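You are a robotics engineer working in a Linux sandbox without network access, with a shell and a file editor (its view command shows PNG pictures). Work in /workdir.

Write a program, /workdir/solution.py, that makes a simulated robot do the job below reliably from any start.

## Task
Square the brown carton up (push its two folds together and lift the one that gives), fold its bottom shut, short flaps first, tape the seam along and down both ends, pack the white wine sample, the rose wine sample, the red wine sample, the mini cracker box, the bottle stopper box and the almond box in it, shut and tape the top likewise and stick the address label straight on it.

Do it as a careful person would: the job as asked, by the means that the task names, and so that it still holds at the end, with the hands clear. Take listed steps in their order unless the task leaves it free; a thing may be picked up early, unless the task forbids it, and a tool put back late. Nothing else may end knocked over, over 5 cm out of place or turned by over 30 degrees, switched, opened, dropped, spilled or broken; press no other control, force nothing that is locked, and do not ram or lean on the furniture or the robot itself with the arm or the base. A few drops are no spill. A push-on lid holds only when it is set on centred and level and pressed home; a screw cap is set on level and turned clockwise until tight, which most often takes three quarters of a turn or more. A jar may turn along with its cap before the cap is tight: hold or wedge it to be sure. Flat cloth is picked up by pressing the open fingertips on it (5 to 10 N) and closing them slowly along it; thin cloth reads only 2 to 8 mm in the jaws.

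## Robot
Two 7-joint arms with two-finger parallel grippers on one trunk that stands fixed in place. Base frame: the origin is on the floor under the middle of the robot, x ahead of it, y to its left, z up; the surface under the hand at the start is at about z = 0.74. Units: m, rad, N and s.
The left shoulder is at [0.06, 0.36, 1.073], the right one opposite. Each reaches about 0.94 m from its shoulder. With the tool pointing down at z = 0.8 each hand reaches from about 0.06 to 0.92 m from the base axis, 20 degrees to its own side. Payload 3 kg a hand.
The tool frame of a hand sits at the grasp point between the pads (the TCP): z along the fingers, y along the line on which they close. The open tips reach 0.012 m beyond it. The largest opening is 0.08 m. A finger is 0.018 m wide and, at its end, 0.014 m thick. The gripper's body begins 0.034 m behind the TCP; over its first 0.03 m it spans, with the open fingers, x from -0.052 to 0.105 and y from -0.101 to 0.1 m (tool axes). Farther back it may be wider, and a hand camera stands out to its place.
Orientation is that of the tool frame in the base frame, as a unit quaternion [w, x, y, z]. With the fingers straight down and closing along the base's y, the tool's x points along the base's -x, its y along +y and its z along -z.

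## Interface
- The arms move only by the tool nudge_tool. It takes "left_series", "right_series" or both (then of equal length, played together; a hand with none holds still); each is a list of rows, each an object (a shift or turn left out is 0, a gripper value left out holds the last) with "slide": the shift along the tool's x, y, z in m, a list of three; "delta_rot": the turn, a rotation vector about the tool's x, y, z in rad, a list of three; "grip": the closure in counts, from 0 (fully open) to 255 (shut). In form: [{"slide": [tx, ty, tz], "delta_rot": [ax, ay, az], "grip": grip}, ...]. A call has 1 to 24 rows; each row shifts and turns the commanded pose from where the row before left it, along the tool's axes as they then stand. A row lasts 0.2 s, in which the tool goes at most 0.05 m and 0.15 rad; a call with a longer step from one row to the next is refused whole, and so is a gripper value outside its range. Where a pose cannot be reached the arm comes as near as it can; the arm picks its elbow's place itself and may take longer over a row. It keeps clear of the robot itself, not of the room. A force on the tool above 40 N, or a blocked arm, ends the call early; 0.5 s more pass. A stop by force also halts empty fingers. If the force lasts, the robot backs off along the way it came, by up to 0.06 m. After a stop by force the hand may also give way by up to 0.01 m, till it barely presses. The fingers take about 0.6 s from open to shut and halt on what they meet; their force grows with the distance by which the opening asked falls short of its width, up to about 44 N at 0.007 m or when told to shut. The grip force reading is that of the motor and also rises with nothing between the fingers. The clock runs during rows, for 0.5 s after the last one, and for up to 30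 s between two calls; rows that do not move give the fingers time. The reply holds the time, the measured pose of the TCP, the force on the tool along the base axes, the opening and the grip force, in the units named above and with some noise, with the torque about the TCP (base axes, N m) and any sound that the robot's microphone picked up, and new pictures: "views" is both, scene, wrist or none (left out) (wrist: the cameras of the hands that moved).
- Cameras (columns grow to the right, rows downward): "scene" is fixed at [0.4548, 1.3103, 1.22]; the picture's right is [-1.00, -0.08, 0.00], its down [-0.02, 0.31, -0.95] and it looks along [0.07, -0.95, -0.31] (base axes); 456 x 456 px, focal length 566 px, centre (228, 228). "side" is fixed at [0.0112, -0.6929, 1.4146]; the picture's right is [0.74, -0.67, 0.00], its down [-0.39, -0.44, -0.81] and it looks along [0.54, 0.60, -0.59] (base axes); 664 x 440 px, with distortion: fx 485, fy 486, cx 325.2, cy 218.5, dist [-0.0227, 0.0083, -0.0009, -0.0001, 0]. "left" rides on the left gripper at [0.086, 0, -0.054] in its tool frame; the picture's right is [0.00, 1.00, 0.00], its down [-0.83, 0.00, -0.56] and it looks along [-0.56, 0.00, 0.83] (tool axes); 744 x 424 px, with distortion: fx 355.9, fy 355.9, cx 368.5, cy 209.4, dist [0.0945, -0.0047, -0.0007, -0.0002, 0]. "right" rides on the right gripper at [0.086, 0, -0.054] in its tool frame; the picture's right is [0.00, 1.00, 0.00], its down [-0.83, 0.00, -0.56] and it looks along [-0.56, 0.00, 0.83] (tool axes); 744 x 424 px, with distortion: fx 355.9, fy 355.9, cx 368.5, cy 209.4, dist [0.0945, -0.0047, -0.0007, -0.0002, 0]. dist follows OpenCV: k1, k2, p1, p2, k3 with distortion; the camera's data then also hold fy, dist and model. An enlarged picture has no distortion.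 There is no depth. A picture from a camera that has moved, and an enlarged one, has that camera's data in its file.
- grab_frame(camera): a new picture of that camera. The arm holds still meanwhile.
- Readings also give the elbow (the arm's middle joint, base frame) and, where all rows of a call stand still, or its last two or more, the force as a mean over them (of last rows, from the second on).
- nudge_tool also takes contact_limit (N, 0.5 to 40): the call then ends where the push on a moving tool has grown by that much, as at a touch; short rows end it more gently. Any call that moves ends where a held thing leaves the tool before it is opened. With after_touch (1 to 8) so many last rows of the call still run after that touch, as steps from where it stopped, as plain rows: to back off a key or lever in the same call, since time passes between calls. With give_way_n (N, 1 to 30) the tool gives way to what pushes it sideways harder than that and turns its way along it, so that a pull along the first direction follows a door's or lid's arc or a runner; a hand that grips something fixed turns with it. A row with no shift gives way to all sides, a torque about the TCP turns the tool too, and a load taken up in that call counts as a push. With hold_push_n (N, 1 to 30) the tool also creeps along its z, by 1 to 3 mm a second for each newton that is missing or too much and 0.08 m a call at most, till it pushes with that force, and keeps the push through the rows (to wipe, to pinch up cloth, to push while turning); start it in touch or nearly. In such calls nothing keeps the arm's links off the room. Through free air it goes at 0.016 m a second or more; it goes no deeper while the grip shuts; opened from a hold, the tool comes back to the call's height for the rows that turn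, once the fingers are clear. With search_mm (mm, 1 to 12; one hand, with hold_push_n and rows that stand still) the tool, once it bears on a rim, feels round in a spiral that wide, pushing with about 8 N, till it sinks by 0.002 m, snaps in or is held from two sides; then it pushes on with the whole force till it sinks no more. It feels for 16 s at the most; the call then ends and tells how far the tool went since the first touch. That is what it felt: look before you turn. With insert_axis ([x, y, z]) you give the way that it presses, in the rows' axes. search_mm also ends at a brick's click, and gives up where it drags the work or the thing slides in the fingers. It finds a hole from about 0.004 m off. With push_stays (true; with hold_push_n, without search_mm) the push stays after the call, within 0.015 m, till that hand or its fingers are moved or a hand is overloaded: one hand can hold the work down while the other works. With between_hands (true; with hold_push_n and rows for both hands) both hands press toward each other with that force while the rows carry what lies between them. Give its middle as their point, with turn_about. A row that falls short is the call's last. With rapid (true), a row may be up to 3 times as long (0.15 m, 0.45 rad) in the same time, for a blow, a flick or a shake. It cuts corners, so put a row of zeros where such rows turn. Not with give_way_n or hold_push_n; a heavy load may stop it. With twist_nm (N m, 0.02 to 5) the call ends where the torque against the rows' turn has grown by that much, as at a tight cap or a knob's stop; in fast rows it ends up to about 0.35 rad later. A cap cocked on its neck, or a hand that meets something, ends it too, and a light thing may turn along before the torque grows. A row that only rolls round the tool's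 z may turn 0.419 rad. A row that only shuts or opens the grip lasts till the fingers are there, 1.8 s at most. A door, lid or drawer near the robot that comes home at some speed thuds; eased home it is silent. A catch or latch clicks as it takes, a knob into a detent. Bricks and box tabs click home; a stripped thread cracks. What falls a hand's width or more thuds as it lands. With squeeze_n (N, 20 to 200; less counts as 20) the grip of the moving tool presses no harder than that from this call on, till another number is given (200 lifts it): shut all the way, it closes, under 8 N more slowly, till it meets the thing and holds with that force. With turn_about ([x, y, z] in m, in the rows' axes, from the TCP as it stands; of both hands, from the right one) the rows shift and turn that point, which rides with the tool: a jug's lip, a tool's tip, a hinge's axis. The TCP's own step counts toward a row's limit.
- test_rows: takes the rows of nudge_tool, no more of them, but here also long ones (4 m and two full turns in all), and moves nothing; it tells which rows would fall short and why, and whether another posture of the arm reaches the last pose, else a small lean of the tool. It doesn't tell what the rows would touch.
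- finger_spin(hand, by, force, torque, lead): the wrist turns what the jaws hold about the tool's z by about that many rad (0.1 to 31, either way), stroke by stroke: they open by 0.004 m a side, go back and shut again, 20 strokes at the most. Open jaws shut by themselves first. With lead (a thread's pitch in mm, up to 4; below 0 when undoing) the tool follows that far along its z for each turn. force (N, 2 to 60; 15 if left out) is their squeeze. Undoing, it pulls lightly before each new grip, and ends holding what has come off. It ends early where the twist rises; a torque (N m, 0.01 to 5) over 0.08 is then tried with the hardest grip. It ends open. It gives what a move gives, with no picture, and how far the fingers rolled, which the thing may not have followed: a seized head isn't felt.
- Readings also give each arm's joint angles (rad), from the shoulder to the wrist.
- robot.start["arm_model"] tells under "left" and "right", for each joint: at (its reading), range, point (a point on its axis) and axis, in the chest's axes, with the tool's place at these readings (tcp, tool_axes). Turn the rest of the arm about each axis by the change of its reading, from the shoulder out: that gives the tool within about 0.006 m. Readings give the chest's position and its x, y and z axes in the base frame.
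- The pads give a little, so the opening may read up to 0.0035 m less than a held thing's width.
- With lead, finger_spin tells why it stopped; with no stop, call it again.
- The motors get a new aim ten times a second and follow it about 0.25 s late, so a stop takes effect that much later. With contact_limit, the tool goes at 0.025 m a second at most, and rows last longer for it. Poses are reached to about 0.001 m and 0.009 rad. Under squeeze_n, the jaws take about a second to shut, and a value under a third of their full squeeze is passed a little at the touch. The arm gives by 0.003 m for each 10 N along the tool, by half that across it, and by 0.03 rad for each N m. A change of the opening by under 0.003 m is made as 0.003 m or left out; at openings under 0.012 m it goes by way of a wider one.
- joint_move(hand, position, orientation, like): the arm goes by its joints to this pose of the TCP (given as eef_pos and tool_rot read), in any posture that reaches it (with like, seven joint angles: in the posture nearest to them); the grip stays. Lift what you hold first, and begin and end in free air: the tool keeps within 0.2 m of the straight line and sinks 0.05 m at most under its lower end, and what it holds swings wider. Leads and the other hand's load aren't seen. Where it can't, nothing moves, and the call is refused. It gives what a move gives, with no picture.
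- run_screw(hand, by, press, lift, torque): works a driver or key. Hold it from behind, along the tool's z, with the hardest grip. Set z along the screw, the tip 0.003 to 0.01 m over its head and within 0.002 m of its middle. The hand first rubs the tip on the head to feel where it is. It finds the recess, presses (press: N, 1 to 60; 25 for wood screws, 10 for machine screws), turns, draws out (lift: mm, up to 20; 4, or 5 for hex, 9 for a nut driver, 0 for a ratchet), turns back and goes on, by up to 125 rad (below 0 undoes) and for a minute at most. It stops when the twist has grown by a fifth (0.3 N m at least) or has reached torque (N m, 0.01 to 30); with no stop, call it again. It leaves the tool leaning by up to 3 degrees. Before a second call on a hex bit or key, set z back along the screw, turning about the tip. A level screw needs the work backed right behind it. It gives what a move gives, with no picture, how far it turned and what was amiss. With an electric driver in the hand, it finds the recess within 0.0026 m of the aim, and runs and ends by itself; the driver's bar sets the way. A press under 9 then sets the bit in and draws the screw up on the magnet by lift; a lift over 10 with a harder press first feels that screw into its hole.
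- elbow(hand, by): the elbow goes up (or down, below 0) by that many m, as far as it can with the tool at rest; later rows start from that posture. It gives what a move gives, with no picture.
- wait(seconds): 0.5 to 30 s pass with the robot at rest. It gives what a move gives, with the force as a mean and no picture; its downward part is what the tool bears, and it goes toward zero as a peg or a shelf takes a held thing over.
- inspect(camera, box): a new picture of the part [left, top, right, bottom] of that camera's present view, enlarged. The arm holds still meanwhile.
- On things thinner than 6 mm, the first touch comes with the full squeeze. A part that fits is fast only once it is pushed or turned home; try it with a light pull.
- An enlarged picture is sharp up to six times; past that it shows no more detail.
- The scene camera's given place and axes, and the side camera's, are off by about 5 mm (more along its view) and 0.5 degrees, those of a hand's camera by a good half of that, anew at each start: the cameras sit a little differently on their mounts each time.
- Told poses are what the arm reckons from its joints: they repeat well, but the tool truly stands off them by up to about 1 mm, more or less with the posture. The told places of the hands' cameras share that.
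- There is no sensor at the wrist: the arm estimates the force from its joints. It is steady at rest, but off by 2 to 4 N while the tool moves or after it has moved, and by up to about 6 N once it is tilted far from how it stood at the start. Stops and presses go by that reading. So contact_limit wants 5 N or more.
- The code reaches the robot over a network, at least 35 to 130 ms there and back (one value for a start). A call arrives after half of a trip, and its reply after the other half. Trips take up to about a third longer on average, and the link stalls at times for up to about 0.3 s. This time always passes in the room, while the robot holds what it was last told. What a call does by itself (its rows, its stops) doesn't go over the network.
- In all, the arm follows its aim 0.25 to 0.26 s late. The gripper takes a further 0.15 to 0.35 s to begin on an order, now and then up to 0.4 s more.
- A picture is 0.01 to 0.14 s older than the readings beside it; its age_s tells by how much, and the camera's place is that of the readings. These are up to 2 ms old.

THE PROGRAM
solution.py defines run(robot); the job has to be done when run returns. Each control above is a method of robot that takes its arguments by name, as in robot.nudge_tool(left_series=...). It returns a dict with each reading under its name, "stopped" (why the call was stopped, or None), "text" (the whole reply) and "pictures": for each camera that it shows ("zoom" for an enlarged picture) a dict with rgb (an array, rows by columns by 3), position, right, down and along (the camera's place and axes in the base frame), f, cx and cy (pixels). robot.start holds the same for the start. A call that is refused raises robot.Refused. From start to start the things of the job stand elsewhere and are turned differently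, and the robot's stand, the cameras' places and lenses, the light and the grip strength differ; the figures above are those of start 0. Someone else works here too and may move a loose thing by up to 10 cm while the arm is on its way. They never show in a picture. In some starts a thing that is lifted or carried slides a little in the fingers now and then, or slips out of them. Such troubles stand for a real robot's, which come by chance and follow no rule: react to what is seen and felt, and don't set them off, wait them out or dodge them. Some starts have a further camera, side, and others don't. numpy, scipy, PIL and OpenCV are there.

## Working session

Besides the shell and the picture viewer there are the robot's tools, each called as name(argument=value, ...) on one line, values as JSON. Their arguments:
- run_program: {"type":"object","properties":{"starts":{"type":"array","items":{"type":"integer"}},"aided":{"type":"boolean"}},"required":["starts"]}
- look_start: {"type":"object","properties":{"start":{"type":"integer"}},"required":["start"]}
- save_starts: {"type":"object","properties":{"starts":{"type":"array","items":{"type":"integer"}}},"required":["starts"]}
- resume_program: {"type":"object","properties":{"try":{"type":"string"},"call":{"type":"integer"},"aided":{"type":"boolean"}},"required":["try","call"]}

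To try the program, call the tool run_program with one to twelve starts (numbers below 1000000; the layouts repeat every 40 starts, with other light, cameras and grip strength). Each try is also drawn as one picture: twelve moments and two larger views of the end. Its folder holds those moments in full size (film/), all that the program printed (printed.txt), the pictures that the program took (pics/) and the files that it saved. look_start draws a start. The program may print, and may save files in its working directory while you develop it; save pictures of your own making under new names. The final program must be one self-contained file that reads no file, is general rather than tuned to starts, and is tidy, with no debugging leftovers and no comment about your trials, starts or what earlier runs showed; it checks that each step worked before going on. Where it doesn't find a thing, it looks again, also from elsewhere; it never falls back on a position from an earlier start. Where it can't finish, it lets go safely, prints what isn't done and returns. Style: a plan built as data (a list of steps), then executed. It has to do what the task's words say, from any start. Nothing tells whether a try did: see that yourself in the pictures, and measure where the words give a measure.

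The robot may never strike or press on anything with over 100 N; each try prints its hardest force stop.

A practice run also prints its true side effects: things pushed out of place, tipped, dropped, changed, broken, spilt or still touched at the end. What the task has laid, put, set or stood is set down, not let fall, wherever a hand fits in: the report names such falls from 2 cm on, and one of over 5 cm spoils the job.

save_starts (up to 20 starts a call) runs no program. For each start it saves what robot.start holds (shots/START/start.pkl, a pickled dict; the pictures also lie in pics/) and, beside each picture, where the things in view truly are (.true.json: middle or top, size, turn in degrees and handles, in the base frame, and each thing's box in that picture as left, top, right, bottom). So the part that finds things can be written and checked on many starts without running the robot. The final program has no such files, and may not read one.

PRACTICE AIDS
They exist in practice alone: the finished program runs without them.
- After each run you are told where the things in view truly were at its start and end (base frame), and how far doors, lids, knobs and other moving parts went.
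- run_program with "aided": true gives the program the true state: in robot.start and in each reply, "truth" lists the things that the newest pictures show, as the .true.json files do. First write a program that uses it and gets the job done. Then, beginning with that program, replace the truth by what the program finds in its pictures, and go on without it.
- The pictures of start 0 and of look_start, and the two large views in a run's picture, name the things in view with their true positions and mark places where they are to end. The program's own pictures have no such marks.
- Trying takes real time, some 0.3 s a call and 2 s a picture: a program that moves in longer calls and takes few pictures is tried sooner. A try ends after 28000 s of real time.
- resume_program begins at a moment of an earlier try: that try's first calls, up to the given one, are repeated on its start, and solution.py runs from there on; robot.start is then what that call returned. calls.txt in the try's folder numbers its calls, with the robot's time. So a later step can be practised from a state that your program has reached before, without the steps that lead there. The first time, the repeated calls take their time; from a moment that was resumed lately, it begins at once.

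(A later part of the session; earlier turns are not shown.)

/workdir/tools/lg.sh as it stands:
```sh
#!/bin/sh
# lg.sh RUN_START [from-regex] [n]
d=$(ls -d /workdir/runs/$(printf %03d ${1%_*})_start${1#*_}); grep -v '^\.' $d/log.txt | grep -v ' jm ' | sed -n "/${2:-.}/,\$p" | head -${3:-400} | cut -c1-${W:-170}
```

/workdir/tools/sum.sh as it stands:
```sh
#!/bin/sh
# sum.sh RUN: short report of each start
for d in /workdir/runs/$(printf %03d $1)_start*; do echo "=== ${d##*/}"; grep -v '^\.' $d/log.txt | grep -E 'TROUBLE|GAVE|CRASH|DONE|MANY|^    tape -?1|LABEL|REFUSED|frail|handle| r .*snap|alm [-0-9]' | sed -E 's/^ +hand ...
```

run_program(starts=[14,26,3,15,9,27,12,25], aided=true)

```text
start 14: the program ran to its end; ended at 1138 s after 572 calls; force stops 0; side effects: none; picture: runs/072_start14/film.png
truly, at the start (base frame, m): brown carton middle [0.612, 0.277, 0.742], turned 4.0 degrees; white wine sample middle [0.696, 0.67, 0.758], turned -122.0 degrees; brown carton inside top [0.615, 0.233, 0.828], turned 4.0 degrees; rose wine sample middle [0.512, 0.684, 0.758], turned 1.0 degrees; red wine sample middle [0.778, 0.524, 0.758], turned 143.0 degrees; mini cracker box middle [0.621, 0.503, 0.757], turned -152.0 degrees; bottle stopper box middle [0.572, 0.609, 0.756], turned 177.0 degrees; almond box middle [0.472, 0.48, 0.755], turned -46.0 degrees; address label middle [0.723, -0.249, 0.815], turned -77.0 degrees; brown carton left bottom flap middle [0.583, 0.185, 0.749], turned to 0.0 degrees (shut 90.0, open 0.0); red tape gun middle [0.719, -0.028, 0.769], turned -7.0 degrees; brown carton front bottom flap middle [0.618, 0.183, 0.742], turned to 0.0 degrees (shut 90.0, open 0.0); brown carton left wall middle [0.577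, 0.275, 0.749], turned to 2.0 degrees (shut 90.0, open 0.0); brown carton back bottom flap middle [0.788, 0.196, 0.752], turned to 0.0 degrees (shut 90.0, open 0.0); label feeder middle [0.748, -0.243, 0.777], turned -77.0 degrees; brown carton left top flap middle [0.57, 0.364, 0.749], turned to 0.0 degrees (shut 90.0, open 0.0)
truly, at the end (base frame, m): brown carton middle [0.585, 0.329, 0.792], turned -4.0 degrees; white wine sample middle [0.673, 0.216, 0.765], turned 86.0 degrees; brown carton inside top [0.578, 0.242, 0.748], turned -4.0 degrees; rose wine sample middle [0.478, 0.231, 0.765], turned -95.0 degrees; red wine sample middle [0.637, 0.219, 0.765], turned 86.0 degrees; mini cracker box middle [0.517, 0.229, 0.764], turned 85.0 degrees; bottle stopper box middle [0.579, 0.223, 0.759], turned 86.0 degrees; almond box middle [0.576, 0.223, 0.79], turned -94.0 degrees; address label middle [0.582, 0.198, 0.845], turned -93.0 degrees; brown carton left top flap middle [0.5, 0.248, 0.839], turned to 89.9 degrees (shut 90.0, open 0.0); brown carton front top flap middle [0.581, 0.286, 0.843], turned to 90.2 degrees (shut 90.0, open 0.0); brown carton left wall middle [0.457, 0.251, 0.792], turned to 89.8 degrees (shut 90.0, open 0.0); brown carton back top flap middle [0.575, 0.198, 0.843], turned to 90.2 degrees (shut 90.0, open 0.0); brown carton right top flap middle [0.656, 0.236, 0.839], turned to 89.9 degrees (shut 90.0, open 0.0)
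truly, parts that move: brown carton left bottom flap turns from 90 (shut) to 0 (open) degrees: 0 at the start, 0 to 120.4 on the way, 89.7 at the end; brown carton front bottom flap turns from 90 (shut) to 0 (open) degrees: 0 at the start, -1.4 to 90.3 on the way, 90 at the end; brown carton left wall turns from 90 (shut) to 0 (open) degrees: 2 at the start, 2 to 114.7 on the way, 89.8 at the end; brown carton back bottom flap turns from 90 (shut) to 0 (open) degrees: 0 at the start, -2.8 to 90.3 on the way, 90 at the end; brown carton left top flap turns from 90 (shut) to 0 (open) degrees: 0 at the start, -0.7 to 119.2 on the way, 89.9 at the end; brown carton front top flap turns from 90 (shut) to 0 (open) degrees: 0 at the start, -1.1 to 90.3 on the way, 90.2 at the end; brown carton back top flap turns from 90 (shut) to 0 (open) degrees: 0 at the start, 0 to 90.3 on the way, 90.2 at the end; brown carton right top flap turns from 90 (shut) to 0 (open) degrees: -0 at the start, -0 to 119.3 on the way, 89.9 at the end
tape the top: the right hand fell short by 0.027 m and 0.01 rad

start 26: the program ran to its end; ended at 1009 s after 508 calls; force stops 0; side effects: none; picture: runs/072_start26/film.png
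truly, at the start (base frame, m): brown carton middle [0.562, 0.106, 0.742], turned -83.0 degrees; white wine sample middle [0.537, 0.508, 0.758], turned -75.0 degrees; brown carton inside top [0.518, 0.101, 0.828], turned -83.0 degrees; rose wine sample middle [0.773, 0.347, 0.758], turned -88.0 degrees; red wine sample middle [0.821, 0.036, 0.758], turned -115.0 degrees; mini cracker box middle [0.483, 0.377, 0.757], turned -174.0 degrees; bottle stopper box middle [0.599, 0.316, 0.756], turned -96.0 degrees; almond box middle [0.674, 0.493, 0.755], turned -118.0 degrees; address label middle [0.732, -0.449, 0.815], turned -63.0 degrees; brown carton back wall middle [0.583, -0.063, 0.752], turned to 178.0 degrees (shut 90.0, open 0.0); brown carton right wall middle [0.587, -0.098, 0.745], turned to 2.0 degrees (shut 90.0, open 0.0); brown carton back bottom flap middle [0.49, -0.074, 0.752], turned to 0.0 degrees (shut 90.0, open 0.0); brown carton right bottom flap middle [0.498, -0.108, 0.745], turned to -0.0 degrees (shut 90.0, open 0.0); brown carton back top flap middle [0.676, -0.051, 0.752], turned to 0.0 degrees (shut 90.0, open 0.0); red tape gun middle [0.722, -0.266, 0.769], turned 14.0 degrees; brown carton front bottom flap middle [0.469, 0.095, 0.742], turned to 0.0 degrees (shut 90.0, open 0.0)
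truly, at the end (base frame, m): brown carton middle [0.583, 0.25, 0.792], turned -1.0 degrees; white wine sample middle [0.679, 0.141, 0.765], turned 90.0 degrees; brown carton inside top [0.582, 0.163, 0.748], turned -1.0 degrees; rose wine sample middle [0.482, 0.144, 0.765], turned 89.0 degrees; red wine sample middle [0.643, 0.145, 0.765], turned -91.0 degrees; mini cracker box middle [0.521, 0.145, 0.764], turned 90.0 degrees; bottle stopper box middle [0.583, 0.145, 0.759], turned -94.0 degrees; almond box middle [0.582, 0.145, 0.79], turned 90.0 degrees; address label middle [0.594, 0.118, 0.845], turned -90.0 degrees; brown carton front top flap middle [0.582, 0.207, 0.843], turned to 90.2 degrees (shut 90.0, open 0.0); brown carton left top flap middle [0.503, 0.164, 0.839], turned to 89.9 degrees (shut 90.0, open 0.0)
truly, parts that move: brown carton back wall turns from 90 (shut) to 0 (open) degrees: 178 at the start, 45 to 178 on the way, 90.1 at the end; brown carton right wall turns from 90 (shut) to 0 (open) degrees: 2 at the start, 2 to 135 on the way, 89.9 at the end; brown carton back bottom flap turns from 90 (shut) to 0 (open) degrees: 0 at the start, -2.8 to 90.3 on the way, 90 at the end; brown carton right bottom flap turns from 90 (shut) to 0 (open) degrees: -0 at the start, -0 to 120.5 on the way, 89.7 at the end; brown carton back top flap turns from 90 (shut) to 0 (open) degrees: 0 at the start, 0 to 90.3 on the way, 90.2 at the end; brown carton front bottom flap turns from 90 (shut) to 0 (open) degrees: 0 at the start, -1.5 to 90.3 on the way, 90 at the end; brown carton left wall turns from 90 (shut) to 0 (open) degrees: 2 at the start, 2 to 112.5 on the way, 89.9 at the end; brown carton left top flap turns from 90 (shut) to 0 (open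) degrees: 0 at the start, -0.7 to 118.8 on the way, 89.9 at the end

start 3: the program ran to its end; ended at 711 s after 369 calls; force stops 1, the hardest at 40 N; side effects: parcel back bottom is still touched; parcel front bottom is still touched; picture: runs/072_start3/film.png
truly, at the start (base frame, m): brown carton middle [0.574, 0.198, 0.742], turned -85.0 degrees; white wine sample middle [0.407, 0.44, 0.758], turned -103.0 degrees; brown carton inside top [0.529, 0.195, 0.828], turned -85.0 degrees; rose wine sample middle [0.773, 0.521, 0.758], turned 79.0 degrees; red wine sample middle [0.584, 0.409, 0.758], turned 122.0 degrees; mini cracker box middle [0.739, 0.39, 0.757], turned 109.0 degrees; bottle stopper box middle [0.624, 0.545, 0.756], turned -175.0 degrees; almond box middle [0.81, 0.28, 0.755], turned -96.0 degrees; address label middle [0.654, -0.342, 0.815], turned -85.0 degrees; brown carton back bottom flap middle [0.494, 0.021, 0.752], turned to 0.0 degrees (shut 90.0, open 0.0); brown carton right bottom flap middle [0.501, -0.013, 0.745], turned to -0.0 degrees (shut 90.0, open 0.0); brown carton back wall middle [0.588, 0.029, 0.752], turned to 178.0 degrees (shut 90.0, open 0.0); brown carton front bottom flap middle [0.48, 0.191, 0.742], turned to 0.0 degrees (shut 90.0, open 0.0); brown carton back top flap middle [0.681, 0.037, 0.752], turned to 0.0 degrees (shut 90.0, open 0.0); brown carton left bottom flap middle [0.481, 0.226, 0.749], turned to 0.0 degrees (shut 90.0, open 0.0); brown carton left wall middle [0.571, 0.233, 0.749], turned to 2.0 degrees (shut 90.0, open 0.0)
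truly, at the end (base frame, m): brown carton middle [0.536, 0.287, 0.876], turned 179.0 degrees; white wine sample middle [0.407, 0.44, 0.758], turned -103.0 degrees; brown carton inside top [0.535, 0.201, 0.921], turned 179.0 degrees; rose wine sample middle [0.773, 0.521, 0.758], turned 79.0 degrees; red wine sample middle [0.583, 0.414, 0.758], turned 122.0 degrees; mini cracker box middle [0.739, 0.39, 0.757], turned 109.0 degrees; bottle stopper box middle [0.624, 0.545, 0.756], turned -175.0 degrees; almond box middle [0.81, 0.28, 0.755], turned -96.0 degrees; address label middle [0.654, -0.342, 0.815], turned -85.0 degrees; brown carton back bottom flap middle [0.534, 0.157, 0.927], turned to 90.2 degrees (shut 90.0, open 0.0); brown carton front bottom flap middle [0.536, 0.244, 0.927], turned to 90.2 degrees (shut 90.0, open 0.0); brown carton right bottom flap middle [0.456, 0.202, 0.923], turned to 89.9 degrees (shut 90.0, open 0.0); brown carton left bottom flap middle [0.614, 0.199, 0.923], turned to 89.9 degrees (shut 90.0, open 0.0); brown carton back wall middle [0.533, 0.114, 0.876], turned to 90.1 degrees (shut 90.0, open 0.0); brown carton right wall middle [0.413, 0.202, 0.876], turned to 89.9 degrees (shut 90.0, open 0.0); brown carton left wall middle [0.657, 0.198, 0.876], turned to 89.9 degrees (shut 90.0, open 0.0)
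truly, parts that move: brown carton back bottom flap turns from 90 (shut) to 0 (open) degrees: 0 at the start, -2.7 to 90.3 on the way, 90.2 at the end; brown carton right bottom flap turns from 90 (shut) to 0 (open) degrees: -0 at the start, -0.2 to 119.5 on the way, 89.9 at the end; brown carton back wall turns from 90 (shut) to 0 (open) degrees: 178 at the start, 45.1 to 178 on the way, 90.1 at the end; brown carton front bottom flap turns from 90 (shut) to 0 (open) degrees: 0 at the start, -1.5 to 90.3 on the way, 90.2 at the end; brown carton back top flap turns from 90 (shut) to 0 (open) degrees: 0 at the start, 0 to 1.7 on the way, 1.7 at the end; brown carton left bottom flap turns from 90 (shut) to 0 (open) degrees: 0 at the start, 0 to 120.2 on the way, 89.9 at the end; brown carton left wall turns from 90 (shut) to 0 (open) degrees: 2 at the start, 2 to 103.6 on the way, 89.9 at the end; brown carton left top flap turns from 90 (shut) to 0 (open) degrees: 0 at the start, 0 to 0 on the way, 0 at the end
square the carton up: stopped in row 13 (left hand): the force on the tool passed its limit at 40 N (the readings are from after the stop); the commanded pose is now the measured one
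square the carton up: the right hand fell short by 0.018 m and 0.01 rad
tape the bottom: the tape gun has slid in the hand
tape the bottom: stopped in row 10 (right hand): the held thing left the tool; the commanded pose is now the measured one
tape the bottom: stopped in row 7 (right hand): the held thing left the tool; the commanded pose is now the measured one
tape the bottom: stopped in row 19 (right hand): the held thing left the tool; the commanded pose is now the measured one

start 15: the program ran to its end; ended at 1171 s after 588 calls; force stops 0; side effects: none; picture: runs/072_start15/film.png
truly, at the start (base frame, m): brown carton middle [0.613, 0.117, 0.742], turned -82.0 degrees; white wine sample middle [0.49, 0.296, 0.758], turned 11.0 degrees; brown carton inside top [0.569, 0.111, 0.828], turned -82.0 degrees; rose wine sample middle [0.807, 0.249, 0.758], turned 35.0 degrees; red wine sample middle [0.683, 0.446, 0.758], turned -13.0 degrees; mini cracker box middle [0.595, 0.316, 0.757], turned -96.0 degrees; bottle stopper box middle [0.794, 0.415, 0.756], turned -1.0 degrees; almond box middle [0.461, 0.364, 0.755], turned -24.0 degrees; address label middle [0.727, -0.417, 0.815], turned -82.0 degrees; brown carton back bottom flap middle [0.545, -0.065, 0.752], turned to 0.0 degrees (shut 90.0, open 0.0); brown carton right bottom flap middle [0.554, -0.099, 0.745], turned to -0.0 degrees (shut 90.0, open 0.0); brown carton back wall middle [0.638, -0.051, 0.752], turned to 178.0 degrees (shut 90.0, open 0.0); brown carton front bottom flap middle [0.52, 0.103, 0.742], turned to 0.0 degrees (shut 90.0, open 0.0); brown carton right wall middle [0.643, -0.086, 0.745], turned to 2.0 degrees (shut 90.0, open 0.0); brown carton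 left bottom flap middle [0.519, 0.139, 0.749], turned to 0.0 degrees (shut 90.0, open 0.0); brown carton left wall middle [0.608, 0.152, 0.749], turned to 2.0 degrees (shut 90.0, open 0.0)
truly, at the end (base frame, m): brown carton middle [0.587, 0.261, 0.792], turned -1.0 degrees; white wine sample middle [0.683, 0.153, 0.765], turned -90.0 degrees; brown carton inside top [0.586, 0.174, 0.748], turned -1.0 degrees; rose wine sample middle [0.488, 0.154, 0.765], turned -90.0 degrees; red wine sample middle [0.647, 0.155, 0.765], turned -90.0 degrees; mini cracker box middle [0.527, 0.155, 0.764], turned 90.0 degrees; bottle stopper box middle [0.588, 0.154, 0.759], turned -90.0 degrees; almond box middle [0.586, 0.156, 0.79], turned -91.0 degrees; address label middle [0.592, 0.132, 0.845], turned -90.0 degrees; brown carton front top flap middle [0.586, 0.218, 0.843], turned to 90.2 degrees (shut 90.0, open 0.0); brown carton left top flap middle [0.507, 0.175, 0.839], turned to 89.9 degrees (shut 90.0, open 0.0)
truly, parts that move: brown carton back bottom flap turns from 90 (shut) to 0 (open) degrees: 0 at the start, -2.8 to 90.3 on the way, 90 at the end; brown carton right bottom flap turns from 90 (shut) to 0 (open) degrees: -0 at the start, -0 to 117.7 on the way, 89.7 at the end; brown carton back wall turns from 90 (shut) to 0 (open) degrees: 178 at the start, 45 to 178 on the way, 90.1 at the end; brown carton front bottom flap turns from 90 (shut) to 0 (open) degrees: 0 at the start, -1.4 to 90.3 on the way, 90 at the end; brown carton right wall turns from 90 (shut) to 0 (open) degrees: 2 at the start, 2 to 135 on the way, 89.9 at the end; brown carton left bottom flap turns from 90 (shut) to 0 (open) degrees: 0 at the start, 0 to 122.2 on the way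, 89.7 at the end; brown carton left wall turns from 90 (shut) to 0 (open) degrees: 2 at the start, 2 to 112.9 on the way, 89.9 at the end; brown carton left top flap turns from 90 (shut) to 0 (open) degrees: 0 at the start, -0.6 to 120.5 on the way, 89.9 at the end
tape the bottom: stopped in row 14 (right hand): the held thing left the tool; the commanded pose is now the measured one
pack the mini cracker box: the mini cracker box is not in the box

start 9: the program ran to its end; ended at 1147 s after 577 calls; force stops 1, the hardest at 55 N; side effects: parcel is still touched; parcel gun is still touched; picture: runs/072_start9/film.png
truly, at the start (base frame, m): brown carton middle [0.528, 0.136, 0.742], turned 7.0 degrees; white wine sample middle [0.4, 0.369, 0.758], turned -16.0 degrees; brown carton inside top [0.534, 0.091, 0.828], turned 7.0 degrees; rose wine sample middle [0.321, 0.309, 0.758], turned -77.0 degrees; red wine sample middle [0.682, 0.426, 0.758], turned 26.0 degrees; mini cracker box middle [0.432, 0.499, 0.757], turned 139.0 degrees; bottle stopper box middle [0.525, 0.414, 0.756], turned -51.0 degrees; almond box middle [0.625, 0.523, 0.755], turned -81.0 degrees; address label middle [0.758, -0.317, 0.815], turned -82.0 degrees; brown carton left bottom flap middle [0.504, 0.042, 0.749], turned to 0.0 degrees (shut 90.0, open 0.0); brown carton front bottom flap middle [0.54, 0.043, 0.742], turned to 0.0 degrees (shut 90.0, open 0.0); brown carton left wall middle [0.494, 0.131, 0.749], turned to 2.0 degrees (shut 90.0, open 0.0); red tape gun middle [0.633, -0.173, 0.769], turned 6.0 degrees; brown carton back bottom flap middle [0.708, 0.063, 0.752], turned to 0.0 degrees (shut 90.0, open 0.0); brown carton left top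 flap middle [0.483, 0.221, 0.749], turned to 0.0 degrees (shut 90.0, open 0.0); brown carton front top flap middle [0.517, 0.229, 0.742], turned to 0.0 degrees (shut 90.0, open 0.0)
truly, at the end (base frame, m): brown carton middle [0.546, 0.263, 0.792], turned -1.0 degrees; white wine sample middle [0.641, 0.157, 0.765], turned -89.0 degrees; brown carton inside top [0.544, 0.177, 0.748], turned -1.0 degrees; rose wine sample middle [0.446, 0.158, 0.765], turned 89.0 degrees; red wine sample middle [0.605, 0.159, 0.765], turned -89.0 degrees; mini cracker box middle [0.486, 0.159, 0.764], turned 89.0 degrees; bottle stopper box middle [0.525, 0.414, 0.756], turned -51.0 degrees; almond box middle [0.625, 0.523, 0.755], turned -81.0 degrees; address label middle [0.758, -0.317, 0.815], turned -82.0 degrees; red tape gun middle [0.582, 0.046, 0.769], turned -6.0 degrees; brown carton back wall middle [0.542, 0.09, 0.792], turned to 90.1 degrees (shut 90.0, open 0.0); brown carton front top flap middle [0.546, 0.265, 0.886], turned to -1.5 degrees (shut 90.0, open 0.0); brown carton back top flap middle [0.542, 0.09, 0.886], turned to 0.0 degrees (shut 90.0, open 0.0); brown carton front bottom flap middle [0.545, 0.22, 0.742], turned to 90.0 degrees (shut 90.0, open 0.0); brown carton right wall middle [0.666, 0.173, 0.792], turned to 89.9 degrees (shut 90.0, open 0.0); brown carton back bottom flap middle [0.543, 0.133, 0.742], turned to 90.0 degrees (shut 90.0, open 0.0)
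truly, parts that move: brown carton left bottom flap turns from 90 (shut) to 0 (open) degrees: 0 at the start, 0 to 121.6 on the way, 89.7 at the end; brown carton front bottom flap turns from 90 (shut) to 0 (open) degrees: 0 at the start, -1.4 to 90.3 on the way, 90 at the end; brown carton left wall turns from 90 (shut) to 0 (open) degrees: 2 at the start, 2 to 111.4 on the way, 89.9 at the end; brown carton back bottom flap turns from 90 (shut) to 0 (open) degrees: 0 at the start, -2.7 to 90.3 on the way, 90 at the end; brown carton left top flap turns from 90 (shut) to 0 (open) degrees: 0 at the start, -1.3 to 0.4 on the way, -1.3 at the end; brown carton front top flap turns from 90 (shut) to 0 (open) degrees: 0 at the start, -1.5 to 1.4 on the way, -1.5 at the end; brown carton back top flap turns from 90 (shut) to 0 (open) degrees: 0 at the start, 0 to 1.5 on the way, 0 at the end; brown carton right top flap turns from 90 (shut) to 0 (open) degrees: -0 at the start, -0.1 to -0 on the way, -0 at the end
tape the bottom: stopped in row 6 (right hand): the held thing left the tool; the commanded pose is now the measured one
tape the bottom: stopped in row 19 (right hand): the held thing left the tool; the commanded pose is now the measured one
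tape the bottom: stopped in row 14 (right hand): the held thing left the tool; the commanded pose is now the measured one
pack the white wine sample: stopped in row 3 (left hand): the arm was blocked (arm near the robot's body); the commanded pose is now the measured one
pack the red wine sample: stopped in row 6 (left hand): the held thing left the tool; the commanded pose is now the measured one
pack the bottle stopper box: stopped in row 12 (right hand): the force on the tool passed its limit at 55 N (the readings are from after the stop); the commanded pose is now the measured one

start 27: the program ran to its end; ended at 556 s after 278 calls; force stops 0; side effects: parcel gun is still touched; picture: runs/072_start27/film.png
truly, at the start (base frame, m): brown carton middle [0.604, 0.0, 0.742], turned -104.0 degrees; white wine sample middle [0.601, 0.374, 0.758], turned 34.0 degrees; brown carton inside top [0.56, 0.011, 0.828], turned -104.0 degrees; rose wine sample middle [0.642, 0.18, 0.758], turned -119.0 degrees; red wine sample middle [0.851, -0.031, 0.758], turned -148.0 degrees; mini cracker box middle [0.54, 0.281, 0.757], turned 22.0 degrees; bottle stopper box middle [0.734, 0.285, 0.756], turned 115.0 degrees; almond box middle [0.789, 0.146, 0.755], turned 14.0 degrees; address label middle [0.508, -0.538, 0.815], turned -104.0 degrees; brown carton back bottom flap middle [0.472, -0.143, 0.752], turned to 0.0 degrees (shut 90.0, open 0.0); brown carton back wall middle [0.563, -0.165, 0.752], turned to 178.0 degrees (shut 90.0, open 0.0); brown carton right bottom flap middle [0.467, -0.178, 0.745], turned to -0.0 degrees (shut 90.0, open 0.0); brown carton front bottom flap middle [0.512, 0.022, 0.742], turned to 0.0 degrees (shut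 90.0, open 0.0); brown carton back top flap middle [0.654, -0.187, 0.752], turned to 0.0 degrees (shut 90.0, open 0.0); brown carton left bottom flap middle [0.525, 0.056, 0.749], turned to 0.0 degrees (shut 90.0, open 0.0); brown carton left wall middle [0.612, 0.034, 0.749], turned to 2.0 degrees (shut 90.0, open 0.0)
truly, at the end (base frame, m): brown carton middle [0.525, 0.224, 0.876], turned 170.0 degrees; white wine sample middle [0.601, 0.374, 0.758], turned 34.0 degrees; brown carton inside top [0.509, 0.138, 0.921], turned 170.0 degrees; rose wine sample middle [0.816, 0.276, 0.758], turned -90.0 degrees; red wine sample middle [0.815, 0.401, 0.758], turned -178.0 degrees; mini cracker box middle [0.616, 0.475, 0.757], turned 0.0 degrees; bottle stopper box middle [0.734, 0.285, 0.756], turned 115.0 degrees; almond box middle [0.743, 0.476, 0.755], turned 45.0 degrees; address label middle [0.508, -0.538, 0.815], turned -104.0 degrees; red tape gun middle [0.454, -0.093, 0.997], turned -24.0 degrees; brown carton back wall middle [0.493, 0.053, 0.876], turned to 90.5 degrees (shut 90.0, open 0.0); brown carton back bottom flap middle [0.5, 0.096, 0.927], turned to 90.3 degrees (shut 90.0, open 0.0); brown carton right bottom flap middle [0.431, 0.152, 0.923], turned to 90.0 degrees (shut 90.0, open 0.0); brown carton back top flap middle [0.493, 0.054, 0.783], turned to 0.7 degrees (shut 90.0, open 0.0); brown carton right wall middle [0.389, 0.16, 0.876], turned to 89.5 degrees (shut 90.0, open 0.0); brown carton left bottom flap middle [0.586, 0.125, 0.923], turned to 90.0 degrees (shut 90.0, open 0.0)
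truly, parts that move: brown carton back bottom flap turns from 90 (shut) to 0 (open) degrees: 0 at the start, -3.1 to 90.3 on the way, 90.3 at the end; brown carton back wall turns from 90 (shut) to 0 (open) degrees: 178 at the start, 45.2 to 178 on the way, 90.5 at the end; brown carton right bottom flap turns from 90 (shut) to 0 (open) degrees: -0 at the start, -0 to 119.7 on the way, 90 at the end; brown carton front bottom flap turns from 90 (shut) to 0 (open) degrees: 0 at the start, -1.5 to 90.3 on the way, 90.3 at the end; brown carton back top flap turns from 90 (shut) to 0 (open) degrees: 0 at the start, 0 to 1.1 on the way, 0.7 at the end; brown carton left bottom flap turns from 90 (shut) to 0 (open) degrees: 0 at the start, 0 to 118.9 on the way, 90 at the end; brown carton left wall turns from 90 (shut) to 0 (open) degrees: 2 at the start, 2 to 113.4 on the way, 89.5 at the end; brown carton right wall turns from 90 (shut) to 0 (open) degrees: 2 at the start, 2 to 134.8 on the way, 89.5 at the end
tape the bottom: stopped in row 7 (right hand): the held thing left the tool; the commanded pose is now the measured one
tape the bottom: the right hand fell short by 0.009 m and 0.09 rad
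tape the bottom: the right hand fell short by 0.276 m and 0.76 rad
tape the bottom: the right hand fell short by 0.317 m and 0.87 rad

start 12: the program ran to its end; ended at 202 s after 100 calls; force stops 0; side effects: none; picture: runs/072_start12/film.png
truly, at the start (base frame, m): brown carton middle [0.576, -0.108, 0.742], turned 36.0 degrees; white wine sample middle [0.45, 0.222, 0.758], turned 32.0 degrees; brown carton inside top [0.602, -0.144, 0.828], turned 36.0 degrees; rose wine sample middle [0.638, 0.168, 0.758], turned 15.0 degrees; red wine sample middle [0.487, 0.447, 0.758], turned -178.0 degrees; mini cracker box middle [0.471, 0.326, 0.757], turned 137.0 degrees; bottle stopper box middle [0.475, 0.136, 0.756], turned -169.0 degrees; almond box middle [0.582, 0.255, 0.755], turned -163.0 degrees; address label middle [0.599, -0.545, 0.815], turned -54.0 degrees; brown carton left bottom flap middle [0.6, -0.201, 0.749], turned to 0.0 degrees (shut 90.0, open 0.0); red tape gun middle [0.619, -0.336, 0.769], turned -11.0 degrees; brown carton left wall middle [0.547, -0.129, 0.749], turned to 2.0 degrees (shut 90.0, open 0.0); brown carton front bottom flap middle [0.631, -0.184, 0.742], turned to 0.0 degrees (shut 90.0, open 0.0); brown carton left top flap middle [0.494, -0.056, 0.749], turned to 0.0 degrees (shut 90.0, open 0.0); brown carton front top flap middle [0.52, -0.032, 0.742], turned to 0.0 degrees (shut 90.0, open 0.0); brown carton back top flap middle [0.658, 0.068, 0.752], turned to 0.0 degrees (shut 90.0, open 0.0)
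truly, at the end (base frame, m): brown carton middle [0.576, -0.108, 0.742], turned 36.0 degrees; white wine sample middle [0.665, 0.351, 0.758], turned 45.0 degrees; brown carton inside top [0.602, -0.144, 0.828], turned 36.0 degrees; rose wine sample middle [0.576, 0.193, 0.758], turned 14.0 degrees; red wine sample middle [0.487, 0.447, 0.758], turned -178.0 degrees; mini cracker box middle [0.464, 0.324, 0.757], turned 90.0 degrees; bottle stopper box middle [0.39, 0.328, 0.756], turned -90.0 degrees; almond box middle [0.582, 0.255, 0.755], turned -163.0 degrees; address label middle [0.599, -0.545, 0.815], turned -54.0 degrees; label feeder middle [0.62, -0.53, 0.777], turned -54.0 degrees
truly, parts that move: brown carton left bottom flap turns from 90 (shut) to 0 (open) degrees: 0 at the start, 0 to 0 on the way, 0 at the end; brown carton left wall turns from 90 (shut) to 0 (open) degrees: 2 at the start, 2 to 2 on the way, 2 at the end; brown carton front bottom flap turns from 90 (shut) to 0 (open) degrees: 0 at the start, 0 to 0 on the way, 0 at the end; brown carton left top flap turns from 90 (shut) to 0 (open) degrees: 0 at the start, 0 to 0 on the way, 0 at the end; brown carton front top flap turns from 90 (shut) to 0 (open) degrees: 0 at the start, 0 to 0 on the way, 0 at the end; brown carton back top flap turns from 90 (shut) to 0 (open) degrees: 0 at the start, 0 to 0 on the way, 0 at the end; brown carton right top flap turns from 90 (shut) to 0 (open) degrees: -0 at the start, -0 to -0 on the way, -0 at the end; brown carton back wall turns from 90 (shut) to 0 (open) degrees: 178 at the start, 178 to 178 on the way, 178 at the end
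make room: the rose wine sample cannot be got at
make room: the rose wine sample cannot be got at
make room: the rose wine sample cannot be got at
make room: the rose wine sample cannot be got at

start 25: the program ran to its end; ended at 1629 s after 814 calls; force stops 0; side effects: parcel front top is still touched; parcel gun is still touched; picture: runs/072_start25/film.png
truly, at the start (base frame, m): brown carton middle [0.607, -0.066, 0.742], turned -97.0 degrees; white wine sample middle [0.54, 0.101, 0.758], turned -17.0 degrees; brown carton inside top [0.563, -0.061, 0.828], turned -97.0 degrees; rose wine sample middle [0.849, 0.259, 0.758], turned -9.0 degrees; red wine sample middle [0.805, -0.175, 0.758], turned 164.0 degrees; mini cracker box middle [0.688, 0.286, 0.757], turned -72.0 degrees; bottle stopper box middle [0.76, 0.26, 0.756], turned 82.0 degrees; almond box middle [0.839, 0.16, 0.755], turned -3.0 degrees; address label middle [0.576, -0.612, 0.815], turned -97.0 degrees; brown carton back wall middle [0.587, -0.235, 0.752], turned to 178.0 degrees (shut 90.0, open 0.0); brown carton back bottom flap middle [0.493, -0.224, 0.752], turned to 0.0 degrees (shut 90.0, open 0.0); brown carton right wall middle [0.582, -0.27, 0.745], turned to 2.0 degrees (shut 90.0, open 0.0); brown carton right bottom flap middle [0.493, -0.259, 0.745], turned to -0.0 degrees (shut 90.0, open 0.0); brown carton back top flap middle [0.68, -0.246, 0.752], turned to 0.0 degrees (shut 90.0, open 0.0); brown carton front bottom flap middle [0.514, -0.055, 0.742], turned to 0.0 degrees (shut 90.0, open 0.0); brown carton left wall middle [0.611, -0.032, 0.749], turned to 2.0 degrees (shut 90.0, open 0.0)
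truly, at the end (base frame, m): brown carton middle [0.589, 0.208, 0.792], turned -5.0 degrees; white wine sample middle [0.678, 0.094, 0.765], turned 85.0 degrees; brown carton inside top [0.581, 0.121, 0.748], turned -5.0 degrees; red wine sample middle [0.642, 0.098, 0.765], turned -95.0 degrees; mini cracker box middle [0.522, 0.11, 0.764], turned -95.0 degrees; bottle stopper box middle [0.583, 0.104, 0.759], turned -96.0 degrees; almond box middle [0.583, 0.116, 0.79], turned 85.0 degrees; address label middle [0.576, -0.612, 0.815], turned -97.0 degrees; brown carton front top flap middle [0.585, 0.165, 0.843], turned to 90.1 degrees (shut 90.0, open 0.0); red tape gun middle [0.42, 0.138, 0.963], turned -5.0 degrees; brown carton left top flap middle [0.503, 0.128, 0.839], turned to 89.9 degrees (shut 90.0, open 0.0); brown carton back top flap middle [0.578, 0.078, 0.843], turned to 90.1 degrees (shut 90.0, open 0.0); brown carton right top flap middle [0.66, 0.114, 0.839], turned to 89.9 degrees (shut 90.0, open 0.0); brown carton front bottom flap middle [0.585, 0.165, 0.742], turned to 90.0 degrees (shut 90.0, open 0.0); brown carton left wall middle [0.46, 0.132, 0.792], turned to 89.8 degrees (shut 90.0, open 0.0); brown carton left bottom flap middle [0.503, 0.128, 0.745], turned to 89.7 degrees (shut 90.0, open 0.0)
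truly, parts that move: brown carton back wall turns from 90 (shut) to 0 (open) degrees: 178 at the start, 45.1 to 178 on the way, 90.2 at the end; brown carton back bottom flap turns from 90 (shut) to 0 (open) degrees: 0 at the start, -2.8 to 90.3 on the way, 90 at the end; brown carton right wall turns from 90 (shut) to 0 (open) degrees: 2 at the start, 2 to 134.9 on the way, 89.8 at the end; brown carton right bottom flap turns from 90 (shut) to 0 (open) degrees: -0 at the start, -0 to 118.9 on the way, 89.7 at the end; brown carton back top flap turns from 90 (shut) to 0 (open) degrees: 0 at the start, 0 to 90.3 on the way, 90.1 at the end; brown carton front bottom flap turns from 90 (shut) to 0 (open) degrees: 0 at the start, -1.5 to 90.3 on the way, 90 at the end; brown carton left wall turns from 90 (shut) to 0 (open) degrees: 2 at the start, 2 to 112.8 on the way, 89.8 at the end; brown carton right top flap turns from 90 (shut) to 0 (open) degrees: -0 at the start, -0.4 to 120.4 on the way, 89.9 at the end
make room: stopped in row 17 (left hand): the held thing left the tool; the commanded pose is now the measured one
pack the mini cracker box: the mini cracker box is not in the box
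tape the top: the right hand fell short by 0.004 m and 0.08 rad
tape the top: stopped in row 5 (right hand): the held thing left the tool; the commanded pose is now the measured one
tape the top: stopped in row 14 (right hand): the held thing left the tool; the commanded pose is now the measured one
tape the top: the right hand fell short by 0.007 m and 0.08 rad
```

```bash
cd /workdir
W=230 tools/sum.sh 72 | sed -E 's/; the comma[^@]*//; s/stopped in //; s/ move:[0-9]+ follow:[0-9]+//; s/the held thing left the tool/LEFT/' | grep -v '^ tape' | sed -E 's/ tape -?1 \[[^]]*\] / E/'
```

```text
=== 072_start12
fr 0.0416 2.0 TROUBLE the rose wine sample cannot be got at @make_room:2015 clear_items:2006
TROUBLE the rose wine sample cannot be got at @make_room:2015 clear_items:2006
TROUBLE the rose wine sample cannot be got at @make_room:2015 clear_items:2006
TROUBLE the rose wine sample cannot be got at @make_room:2015 clear_items:2006
GAVE UP
=== 072_start14
h-18.5,-1. h-20.5,0.9 h-19.3,1. h-21.3,0.5 377.6:snap  E[25 23 23 23 21 21 22 20 22 21 21 5 1 0 0]
fr 0.0414 2.4  IN whi 96,-20,25 y0 t0 | ros -98,-19,25 y0 t0 | red 60,-19,25 y0 t0 | min -59,-18,24 y0 t0 | bot 2,-20,20 y0 t0 | alm -1,-20,51 y0 t0
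h-13.8,-2.1 h-14.5,0. TROUBLE the right hand fell short by 0.027 m and 0.01 rad @tape_seam:1622 draw_tape:1593
910.1:snap h-15.3,-0.5 h-16.5,1.2 h-16.3,1.2 h-17.3,-0.6 1005.4:snap  E[23 22 19 19 19 20 20 20 24 25 23 24 23 22 21]
 REFUSED right [0.6277 0.1946 1.035 ] it found no way there; nothing moved
 REFUSED right [0.6277 0.1946 1.035 ] it found no way there; nothing moved
 LABEL [ 2. -43. 2.] yaw 1.2 tilt 0
DONE
=== 072_start15
fr 0.0408 4.7 h-14.0,-1.9 TROUBLE row 14 (right hand): LEFT@tape_seam:1622 draw_tape:1586 carry:1158
h-16.0,-0.6 h-15.8,1.5 h-16.3,0.7 h-18.0,0.7 435.6:rip, snap  E[22 19 19 19 18 19 18 19 18 19 19 10 1 1 1]
fr 0.0415 2.0 TROUBLE the mini cracker box is not in the box @pack:1771
fr 0.0415 1.8  IN whi 97,-22,25 y0 t0 | ros -97,-23,25 y0 t0 | red 61,-21,25 y0 t0 | min -57,-21,24 y0 t0 | bot 2,-22,19 y0 t0 | alm 0,-20,50 y0 t0
h-16.0,-1. h-15.5,0.6 h-16.0,0.9 h-17.3,-0.8 1038.6:rip, snap  E[23 22 22 21 21 21 20 7 17 26 25 25 23 23 23]
 LABEL [ 4. -43. 2.] yaw 0.0 tilt 0
DONE
=== 072_start25
TROUBLE row 17 (left hand): LEFT@make_room:2015 clear_items:2004 <genexpr>:2004 move_thing:1989 put_at:1174 carry:1158
h-16.3,-1.4 h-14.8,1.2 h-15.0,1. h-16.0,0.4 500.0:snap  E[19 19 17 1 0 1 0 0 1 1 1 0 0 1 0]
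h-15.3,-1.1 h-15.0,1.2 h-14.8,0.6 h-16.0,0.4 611.9:snap  E[19 18 17 18 16 16 17 17 17 17 17 4 0 0 0]
fr 0.0417 1.7 TROUBLE the mini cracker box is not in the box @pack:1771
fr 0.0417 1.9  IN whi 97,-21,25 y0 t0 | ros -97,-20,25 y0 t0 | red 61,-20,25 y0 t0 | min -58,-19,24 y0 t0 | bot 1,-20,19 y0 t0 | alm 0,-7,50 y0 t0
h-16.5,-1.1 h-15.3,0.3 h-16.0,0.7 h-17.0,0.5 1207.6:snap  E[23 22 16 0 1 1 0 5 26 29 28 28 30 31 29]
h-14.5,-1. h-14.0,0.5 h-29.8,-5.3 h-29.8,15.4 TROUBLE the right hand fell short by 0.004 m and 0.08 rad @tape_seam:1622 draw_tape:1603
h-29.8,-1. TROUBLE row 5 (right hand): LEFT@tape_seam:1622 draw_tape:1586 carry:1158
h-29.8,-0.6 TROUBLE row 14 (right hand): LEFT@tape_seam:1622 draw_tape:1586 carry:1158
h-20.3,-1.3 h-18.5,0.5 h-18.0,4.7 h-18.3,-1.1 TROUBLE the right hand fell short by 0.007 m and 0.08 rad @tape_seam:1622 draw_tape:1603
TOO MANY
=== 072_start26
h-16.5,-0.1 h-16.3,0.2 h-16.8,1.3 h-18.0,0.9 351.0:snap  E[23 22 20 23 20 26 23 21 22 21 21 9 2 1 2]
fr 0.0417 1.5  IN whi 97,-23,25 y0 t0 | ros -99,-22,25 y0 t0 | red 61,-20,25 y0 t0 | min -60,-20,24 y0 t0 | bot 2,-21,20 y-3 t0 | alm 0,-20,51 y0 t0
h-17.5,-0.3 h-18.0,0.6 h-17.3,1.3 h-18.5,0. 877.7:snap  E[20 24 20 22 20 20 21 21 27 27 23 22 25 30 29]
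 LABEL [ 6. -46. 2.] yaw -0.0 tilt 0
DONE
=== 072_start27
fr 0.0416 1.7 h-15.5,-1. TROUBLE row 7 (right hand): LEFT@tape_seam:1622 draw_tape:1586 carry:1158
h-16.0,-1.8 h-16.0,0.5 h-15.5,0.1 h-16.3,-0.3 TROUBLE the right hand fell short by 0.009 m and 0.09 rad @tape_seam:1622 draw_tape:1603
537.9:rip, snap TROUBLE the right hand fell short by 0.276 m and 0.76 rad @clear_hands:2062 put_at:1174 carry:1158
TROUBLE the right hand fell short by 0.317 m and 0.87 rad @clear_hands:2062 put_at:1174 carry:1158
GAVE UP
=== 072_start3
TROUBLE row 13 (left hand): the force on the tool passed its limit at 40 N (the readings are from after the @square_up:1326 raise_fold:1310 follow:287
TROUBLE the right hand fell short by 0.018 m and 0.01 rad @square_up:1333 raise_fold:1310 follow:294
h-15.5,-0.5 h-15.5,0.6 h-15.5,1.3 h-16.5,0.4 393.2:snap  E[17 16 16 17 17 15 17 17 18 15 17 4 1 2 1]
h-14.0,-1.6 h-22.3,-2.1 TROUBLE the tape gun has slid in the hand @tape_seam:1622 draw_tape:1590
h-16.5,-1. TROUBLE row 10 (right hand): LEFT@tape_seam:1622 draw_tape:1586 carry:1158
h-17.0,-0.8 TROUBLE row 7 (right hand): LEFT@tape_seam:1622 draw_tape:1586 carry:1158
h-15.0,-1.9 TROUBLE row 19 (right hand): LEFT@tape_seam:1622 draw_tape:1586 carry:1158
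TOO MANY
=== 072_start9
h-16.3,-0.1 h-15.8,1. h-16.3,1. h-17.0,0.4 387.1:snap, rip, snap TROUBLE row 6 (right hand): LEFT@tape_seam:1623 put_at:1175 set_down:1164 move:317 fo
h-16.8,-0.3 TROUBLE row 19 (right hand): LEFT@tape_seam:1622 draw_tape:1586 carry:1158
h-17.5,0.7 h-17.5,3.4 h-17.8,3.8 h-17.8,2.7 603.1:snap, rip, snap  E[29 29 29 27 30 26 30 29 29 27 18 1 1 1 1]
h-15.5,-1.4 h-15.3,0.5 h-16.0,1.6 h-17.3,0.6 712.0:rip, snap TROUBLE row 14 (right hand): LEFT@tape_seam:1623 put_at:1174 carry:1158
TROUBLE row 3 (left hand): the arm was blocked (arm near the robot's body)@pack:1761 take:1125
TROUBLE row 6 (left hand): LEFT@pack:1769 put_in:1735 carry:1158
fr 0.0416 2.1 TROUBLE row 12 (right hand): the force on the tool passed its limit at 55 N (the readings are from after th @pack:1756 centre_box:1680 follow:287
TOO MANY
```

```bash
cd /workdir; W=135 tools/lg.sh 72_25 '== tape2' 400 | grep -v ' l \[' | grep -vE 'carton \[|gun right' | sed -E 's/; the comma.*//; s/the held thing left the tool/LEFT/; s/ +/ /g' | head -64
```

```text
== tape2 1135 01:11
 CMP box [0.589 0.138] -7 err [0 1] 0.6 l88 r87 f51 b50 w90 z0.843
 CMP tape gun [ 0.58 -0.456] 353 err [1 1] -0.2 
 handle -16.5 [ 6.1 -0.3 -1.2 -1.1 0. ] 0.64 [ 1. -1. -1.]
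 1171.8 r [ 0.539 -0.032 0.997] e [0 0 0] 0.00 F [ 4 -3 -5] w0.022 
 handle -15.3 [-3.9 0.6 0.8 0.3 -0.2] 0.90 [ 2. 0. -1.]
 1177.8 r [0.751 0.104 0.974] e [ 1 -1 1] 0.02 F [ 7 -1 -5] w0.022 
 1183.2 r [0.752 0.104 1.026] e [0 0 1] 0.01 F [ 4 -3 -1] w0.022 heard: rip, rip
 1185.8 r [0.714 0.109 1.032] e [-1 0 1] 0.01 F [ 4 -2 0] w0.022 heard: rip
 handle -16.0 [-5.6 0.1 1.3 0.7 0. ] 0.93 [ 2. 0. -1.]
 1198.9 r [0.356 0.152 0.997] e [-1 0 1] 0.01 F [ 1 -3 -3] w0.022 heard: rip, rip, rip, rip
 handle -17.0 [-5. 0.4 0.4 0.5 -0.1] 0.89 [ 1. -0. -1.]
 1204.4 r [0.331 0.156 0.93 ] e [-2 1 1] 0.02 F [-1 -1 -4] w0.022 heard: rip, rip
 1207.6 r [0.374 0.151 0.96 ] e [-3 1 2] 0.01 F [-2 -3 -5] w0.022 heard: snap
 1226.2 r [ 0.542 -0.469 0.783] e [0 0 3] 0.00 F [ 1 -3 1] w0.022 row 12 (right hand): the force on the tool changed by as mu
 CMP box [0.59 0.137] -7 err [1 0] 0.3 l90 r90 f90 b90 w90 z0.843
 tape 1 [39 35 33 34 35 35 34 36 37 35 34 33] [23 22 16 0 1 1 0 5 26 29 28 28 30 31 29]
 tape -1 [44 45 43 46 61 60 55 39 38 36 34 41] [38 36 31 32 28 27 26 25 24 23 21 21 19 19 19]
 CMP tape gun [ 0.581 -0.456] 353 err [2 1] -0.4 
 handle -14.5 [ 6.6 -0.3 -0.6 -1. 0. ] 0.67 [ 0. -1. 1.]
 1280.4 r [ 0.538 -0.032 0.998] e [0 0 0] 0.00 F [ 3 -3 -6] w0.022 
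 handle -14.0 [-4.7 0.1 1.7 0.5 -0. ] 0.90 [1. 0. 1.]
 1286.7 r [0.751 0.104 0.983] e [1 2 9] 0.02 F [ 8 -2 14] w0.022 
 1292.1 r [0.754 0.102 1.024] e [ 2 0 -2] 0.03 F [ 8 -2 -4] w0.023 
 1294.7 r [0.717 0.106 1.029] e [ 2 -1 -2] 0.03 F [ 9 -2 -6] w0.024 
 1297.0 r [0.714 0.108 1.03 ] e [ 0 1 -1] 0.01 F [ 4 -1 -5] w0.022 
 handle -29.8 [22.3 0.1 -0.6 -5.3 0.2] 0.39 [-56. -0. -17.]
 handle -29.8 [-14.1 1. -0.6 15.4 -2. ] 0.44 [-56. 18. -14.]
 1313.3 r [0.321 0.156 0.94 ] e [-1 0 3] 0.05 F [ 0 -2 7] w0.029 [-0.24 0.72 1.13 2.42 2.44 0.9 -1.29] 
 1314.1 r [0.322 0.156 0.936] e [-1 0 3] 0.06 F [ 0 -2 7] w0.030 [-0.23 0.73 1.12 2.42 2.44 0.9 -1.3 ] 
 1316.5 r [0.368 0.151 0.973] e [-1 1 4] 0.08 F [ 1 -1 6] w0.034 [-0.38 0.76 1.24 2.35 2.35 0.75 -0.92] 
TROUBLE the right hand fell short by 0.004 m and 0.08 rad @tape_seam:1622 draw_tape:1603 move:317 follow:294
 1323.7 r [0.368 0.151 0.972] e [0 0 0] 0.00 F [ 2 -2 8] w0.034 
 1329.2 r [ 0.416 -0.014 1.002] e [ 2 -1 -8] 0.08 F [ 2 -1 -4] w0.022 [-1.09 0.85 1.73 2.61 1.14 0.23 0.09] 
 1345.3 r [ 0.543 -0.471 0.782] e [ 0 -1 1] 0.01 F [ 1 -2 1] w0.022 row 13 (right hand): the force on the tool changed by as mu
 CMP box [0.548 0.143] -9 err [ 1 -1] -0.0 l90 r90 f90 b90 w90 z0.843
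 tape 1 [46 45 41 38 37 37 38 39 39 39 39 36] [26 23 19 0 0 0 1 4 26 28 28 29 29 28 31]
 tape -1 [46 45 44 48 62 63 56 40 39 36 36 40] [33 32 31 32 28 27 24 21 22 21 19 18 15 14 13]
 CMP box [0.548 0.144] -9 err [ 0 -1] 0.0 l90 r90 f90 b90 w90 z0.843
 CMP box [0.59 0.119] -5 err [ 0 -1] -0.1 l90 r90 f90 b90 w90 z0.843
 CMP tape gun [ 0.644 -0.467] 352 err [1 0] 0.4 
 CMP tape gun [ 0.643 -0.466] 352 err [0 1] 0.3 
 handle -29.8 [ 0.5 -0.3 -2.2 -1. -0. ] 0.66 [ 1. -2. -1.]
 1435.3 r [ 0.605 -0.479 0.841] e [ 30 -214 -101] 0.95 F [ 1 -2 0] w0.000 [-0.11 0.4 -0.1 2.2 0.07 0.54 -0.13] row 5 (right h
TROUBLE stopped in row 5 (right hand): LEFT
 CMP tape gun [ 0.642 -0.468] 352 err [2 0] -0.1 
 CMP box [0.59 0.119] -5 err [ 0 -1] -0.1 l90 r90 f90 b90 w90 z0.843
 tape 1 [28 27 29 31 33 36 35 37 38 38 36 34] [24 22 18 1 0 0 0 4 25 29 28 29 29 31 31]
 tape -1 [46 46 46 43 48 48 45 40 39 35 35 40] [37 34 37 35 35 33 29 31 29 29 30 25 26 23 22]
 CMP tape gun [ 0.641 -0.468] 352 err [1 0] -0.0 
 handle -29.8 [ 0.4 -0.3 -0.9 -0.6 -0.2] 0.70 [ 2. -1. 0.]
 1508.9 r [ 0.595 -0.425 0.863] e [ 22 -159 -79] 0.70 F [ 2 -2 0] w0.000 [-0.12 0.35 -0.04 2.16 0.28 0.76 -0.12] row 14 (right 
TROUBLE stopped in row 14 (right hand): LEFT
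 CMP tape gun [ 0.65 -0.454] 357 err [2 0] 0.4 
 CMP box [0.59 0.12] -5 err [ 0 -1] -0.0 l90 r90 f90 b90 w90 z0.843
 tape 1 [28 27 28 30 33 34 36 36 37 37 37 34] [23 23 21 1 0 1 1 2 23 28 28 28 29 31 30]
 tape -1 [46 45 45 44 47 46 42 41 38 35 35 39] [37 37 31 35 32 33 29 30 28 28 29 28 25 26 25]
 CMP tape gun [ 0.649 -0.453] -3 err [1 1] 0.3 
 handle -20.3 [ 9.8 -0.5 -1. -1.3 0.2] 0.85 [ 1. -1. 0.]
 1582.8 r [ 0.612 -0.47 0.783] e [-1 0 0] 0.01 F [-1 0 10] w0.022 
 1588.2 r [ 0.577 -0.252 0.944] e [0 0 0] 0.00 F [ 3 -4 -5] w0.022 
 handle -18.5 [-11.3 0.2 2.7 0.5 0. ] 0.88 [-5. -0. 1.]
 1598.1 r [0.752 0.091 0.974] e [1 0 0] 0.02 F [ 6 -3 -4] w0.022 
 1603.6 r [0.757 0.09 1.031] e [ 3 -1 5] 0.04 F [11 -3 6] w0.022 heard: rip
```

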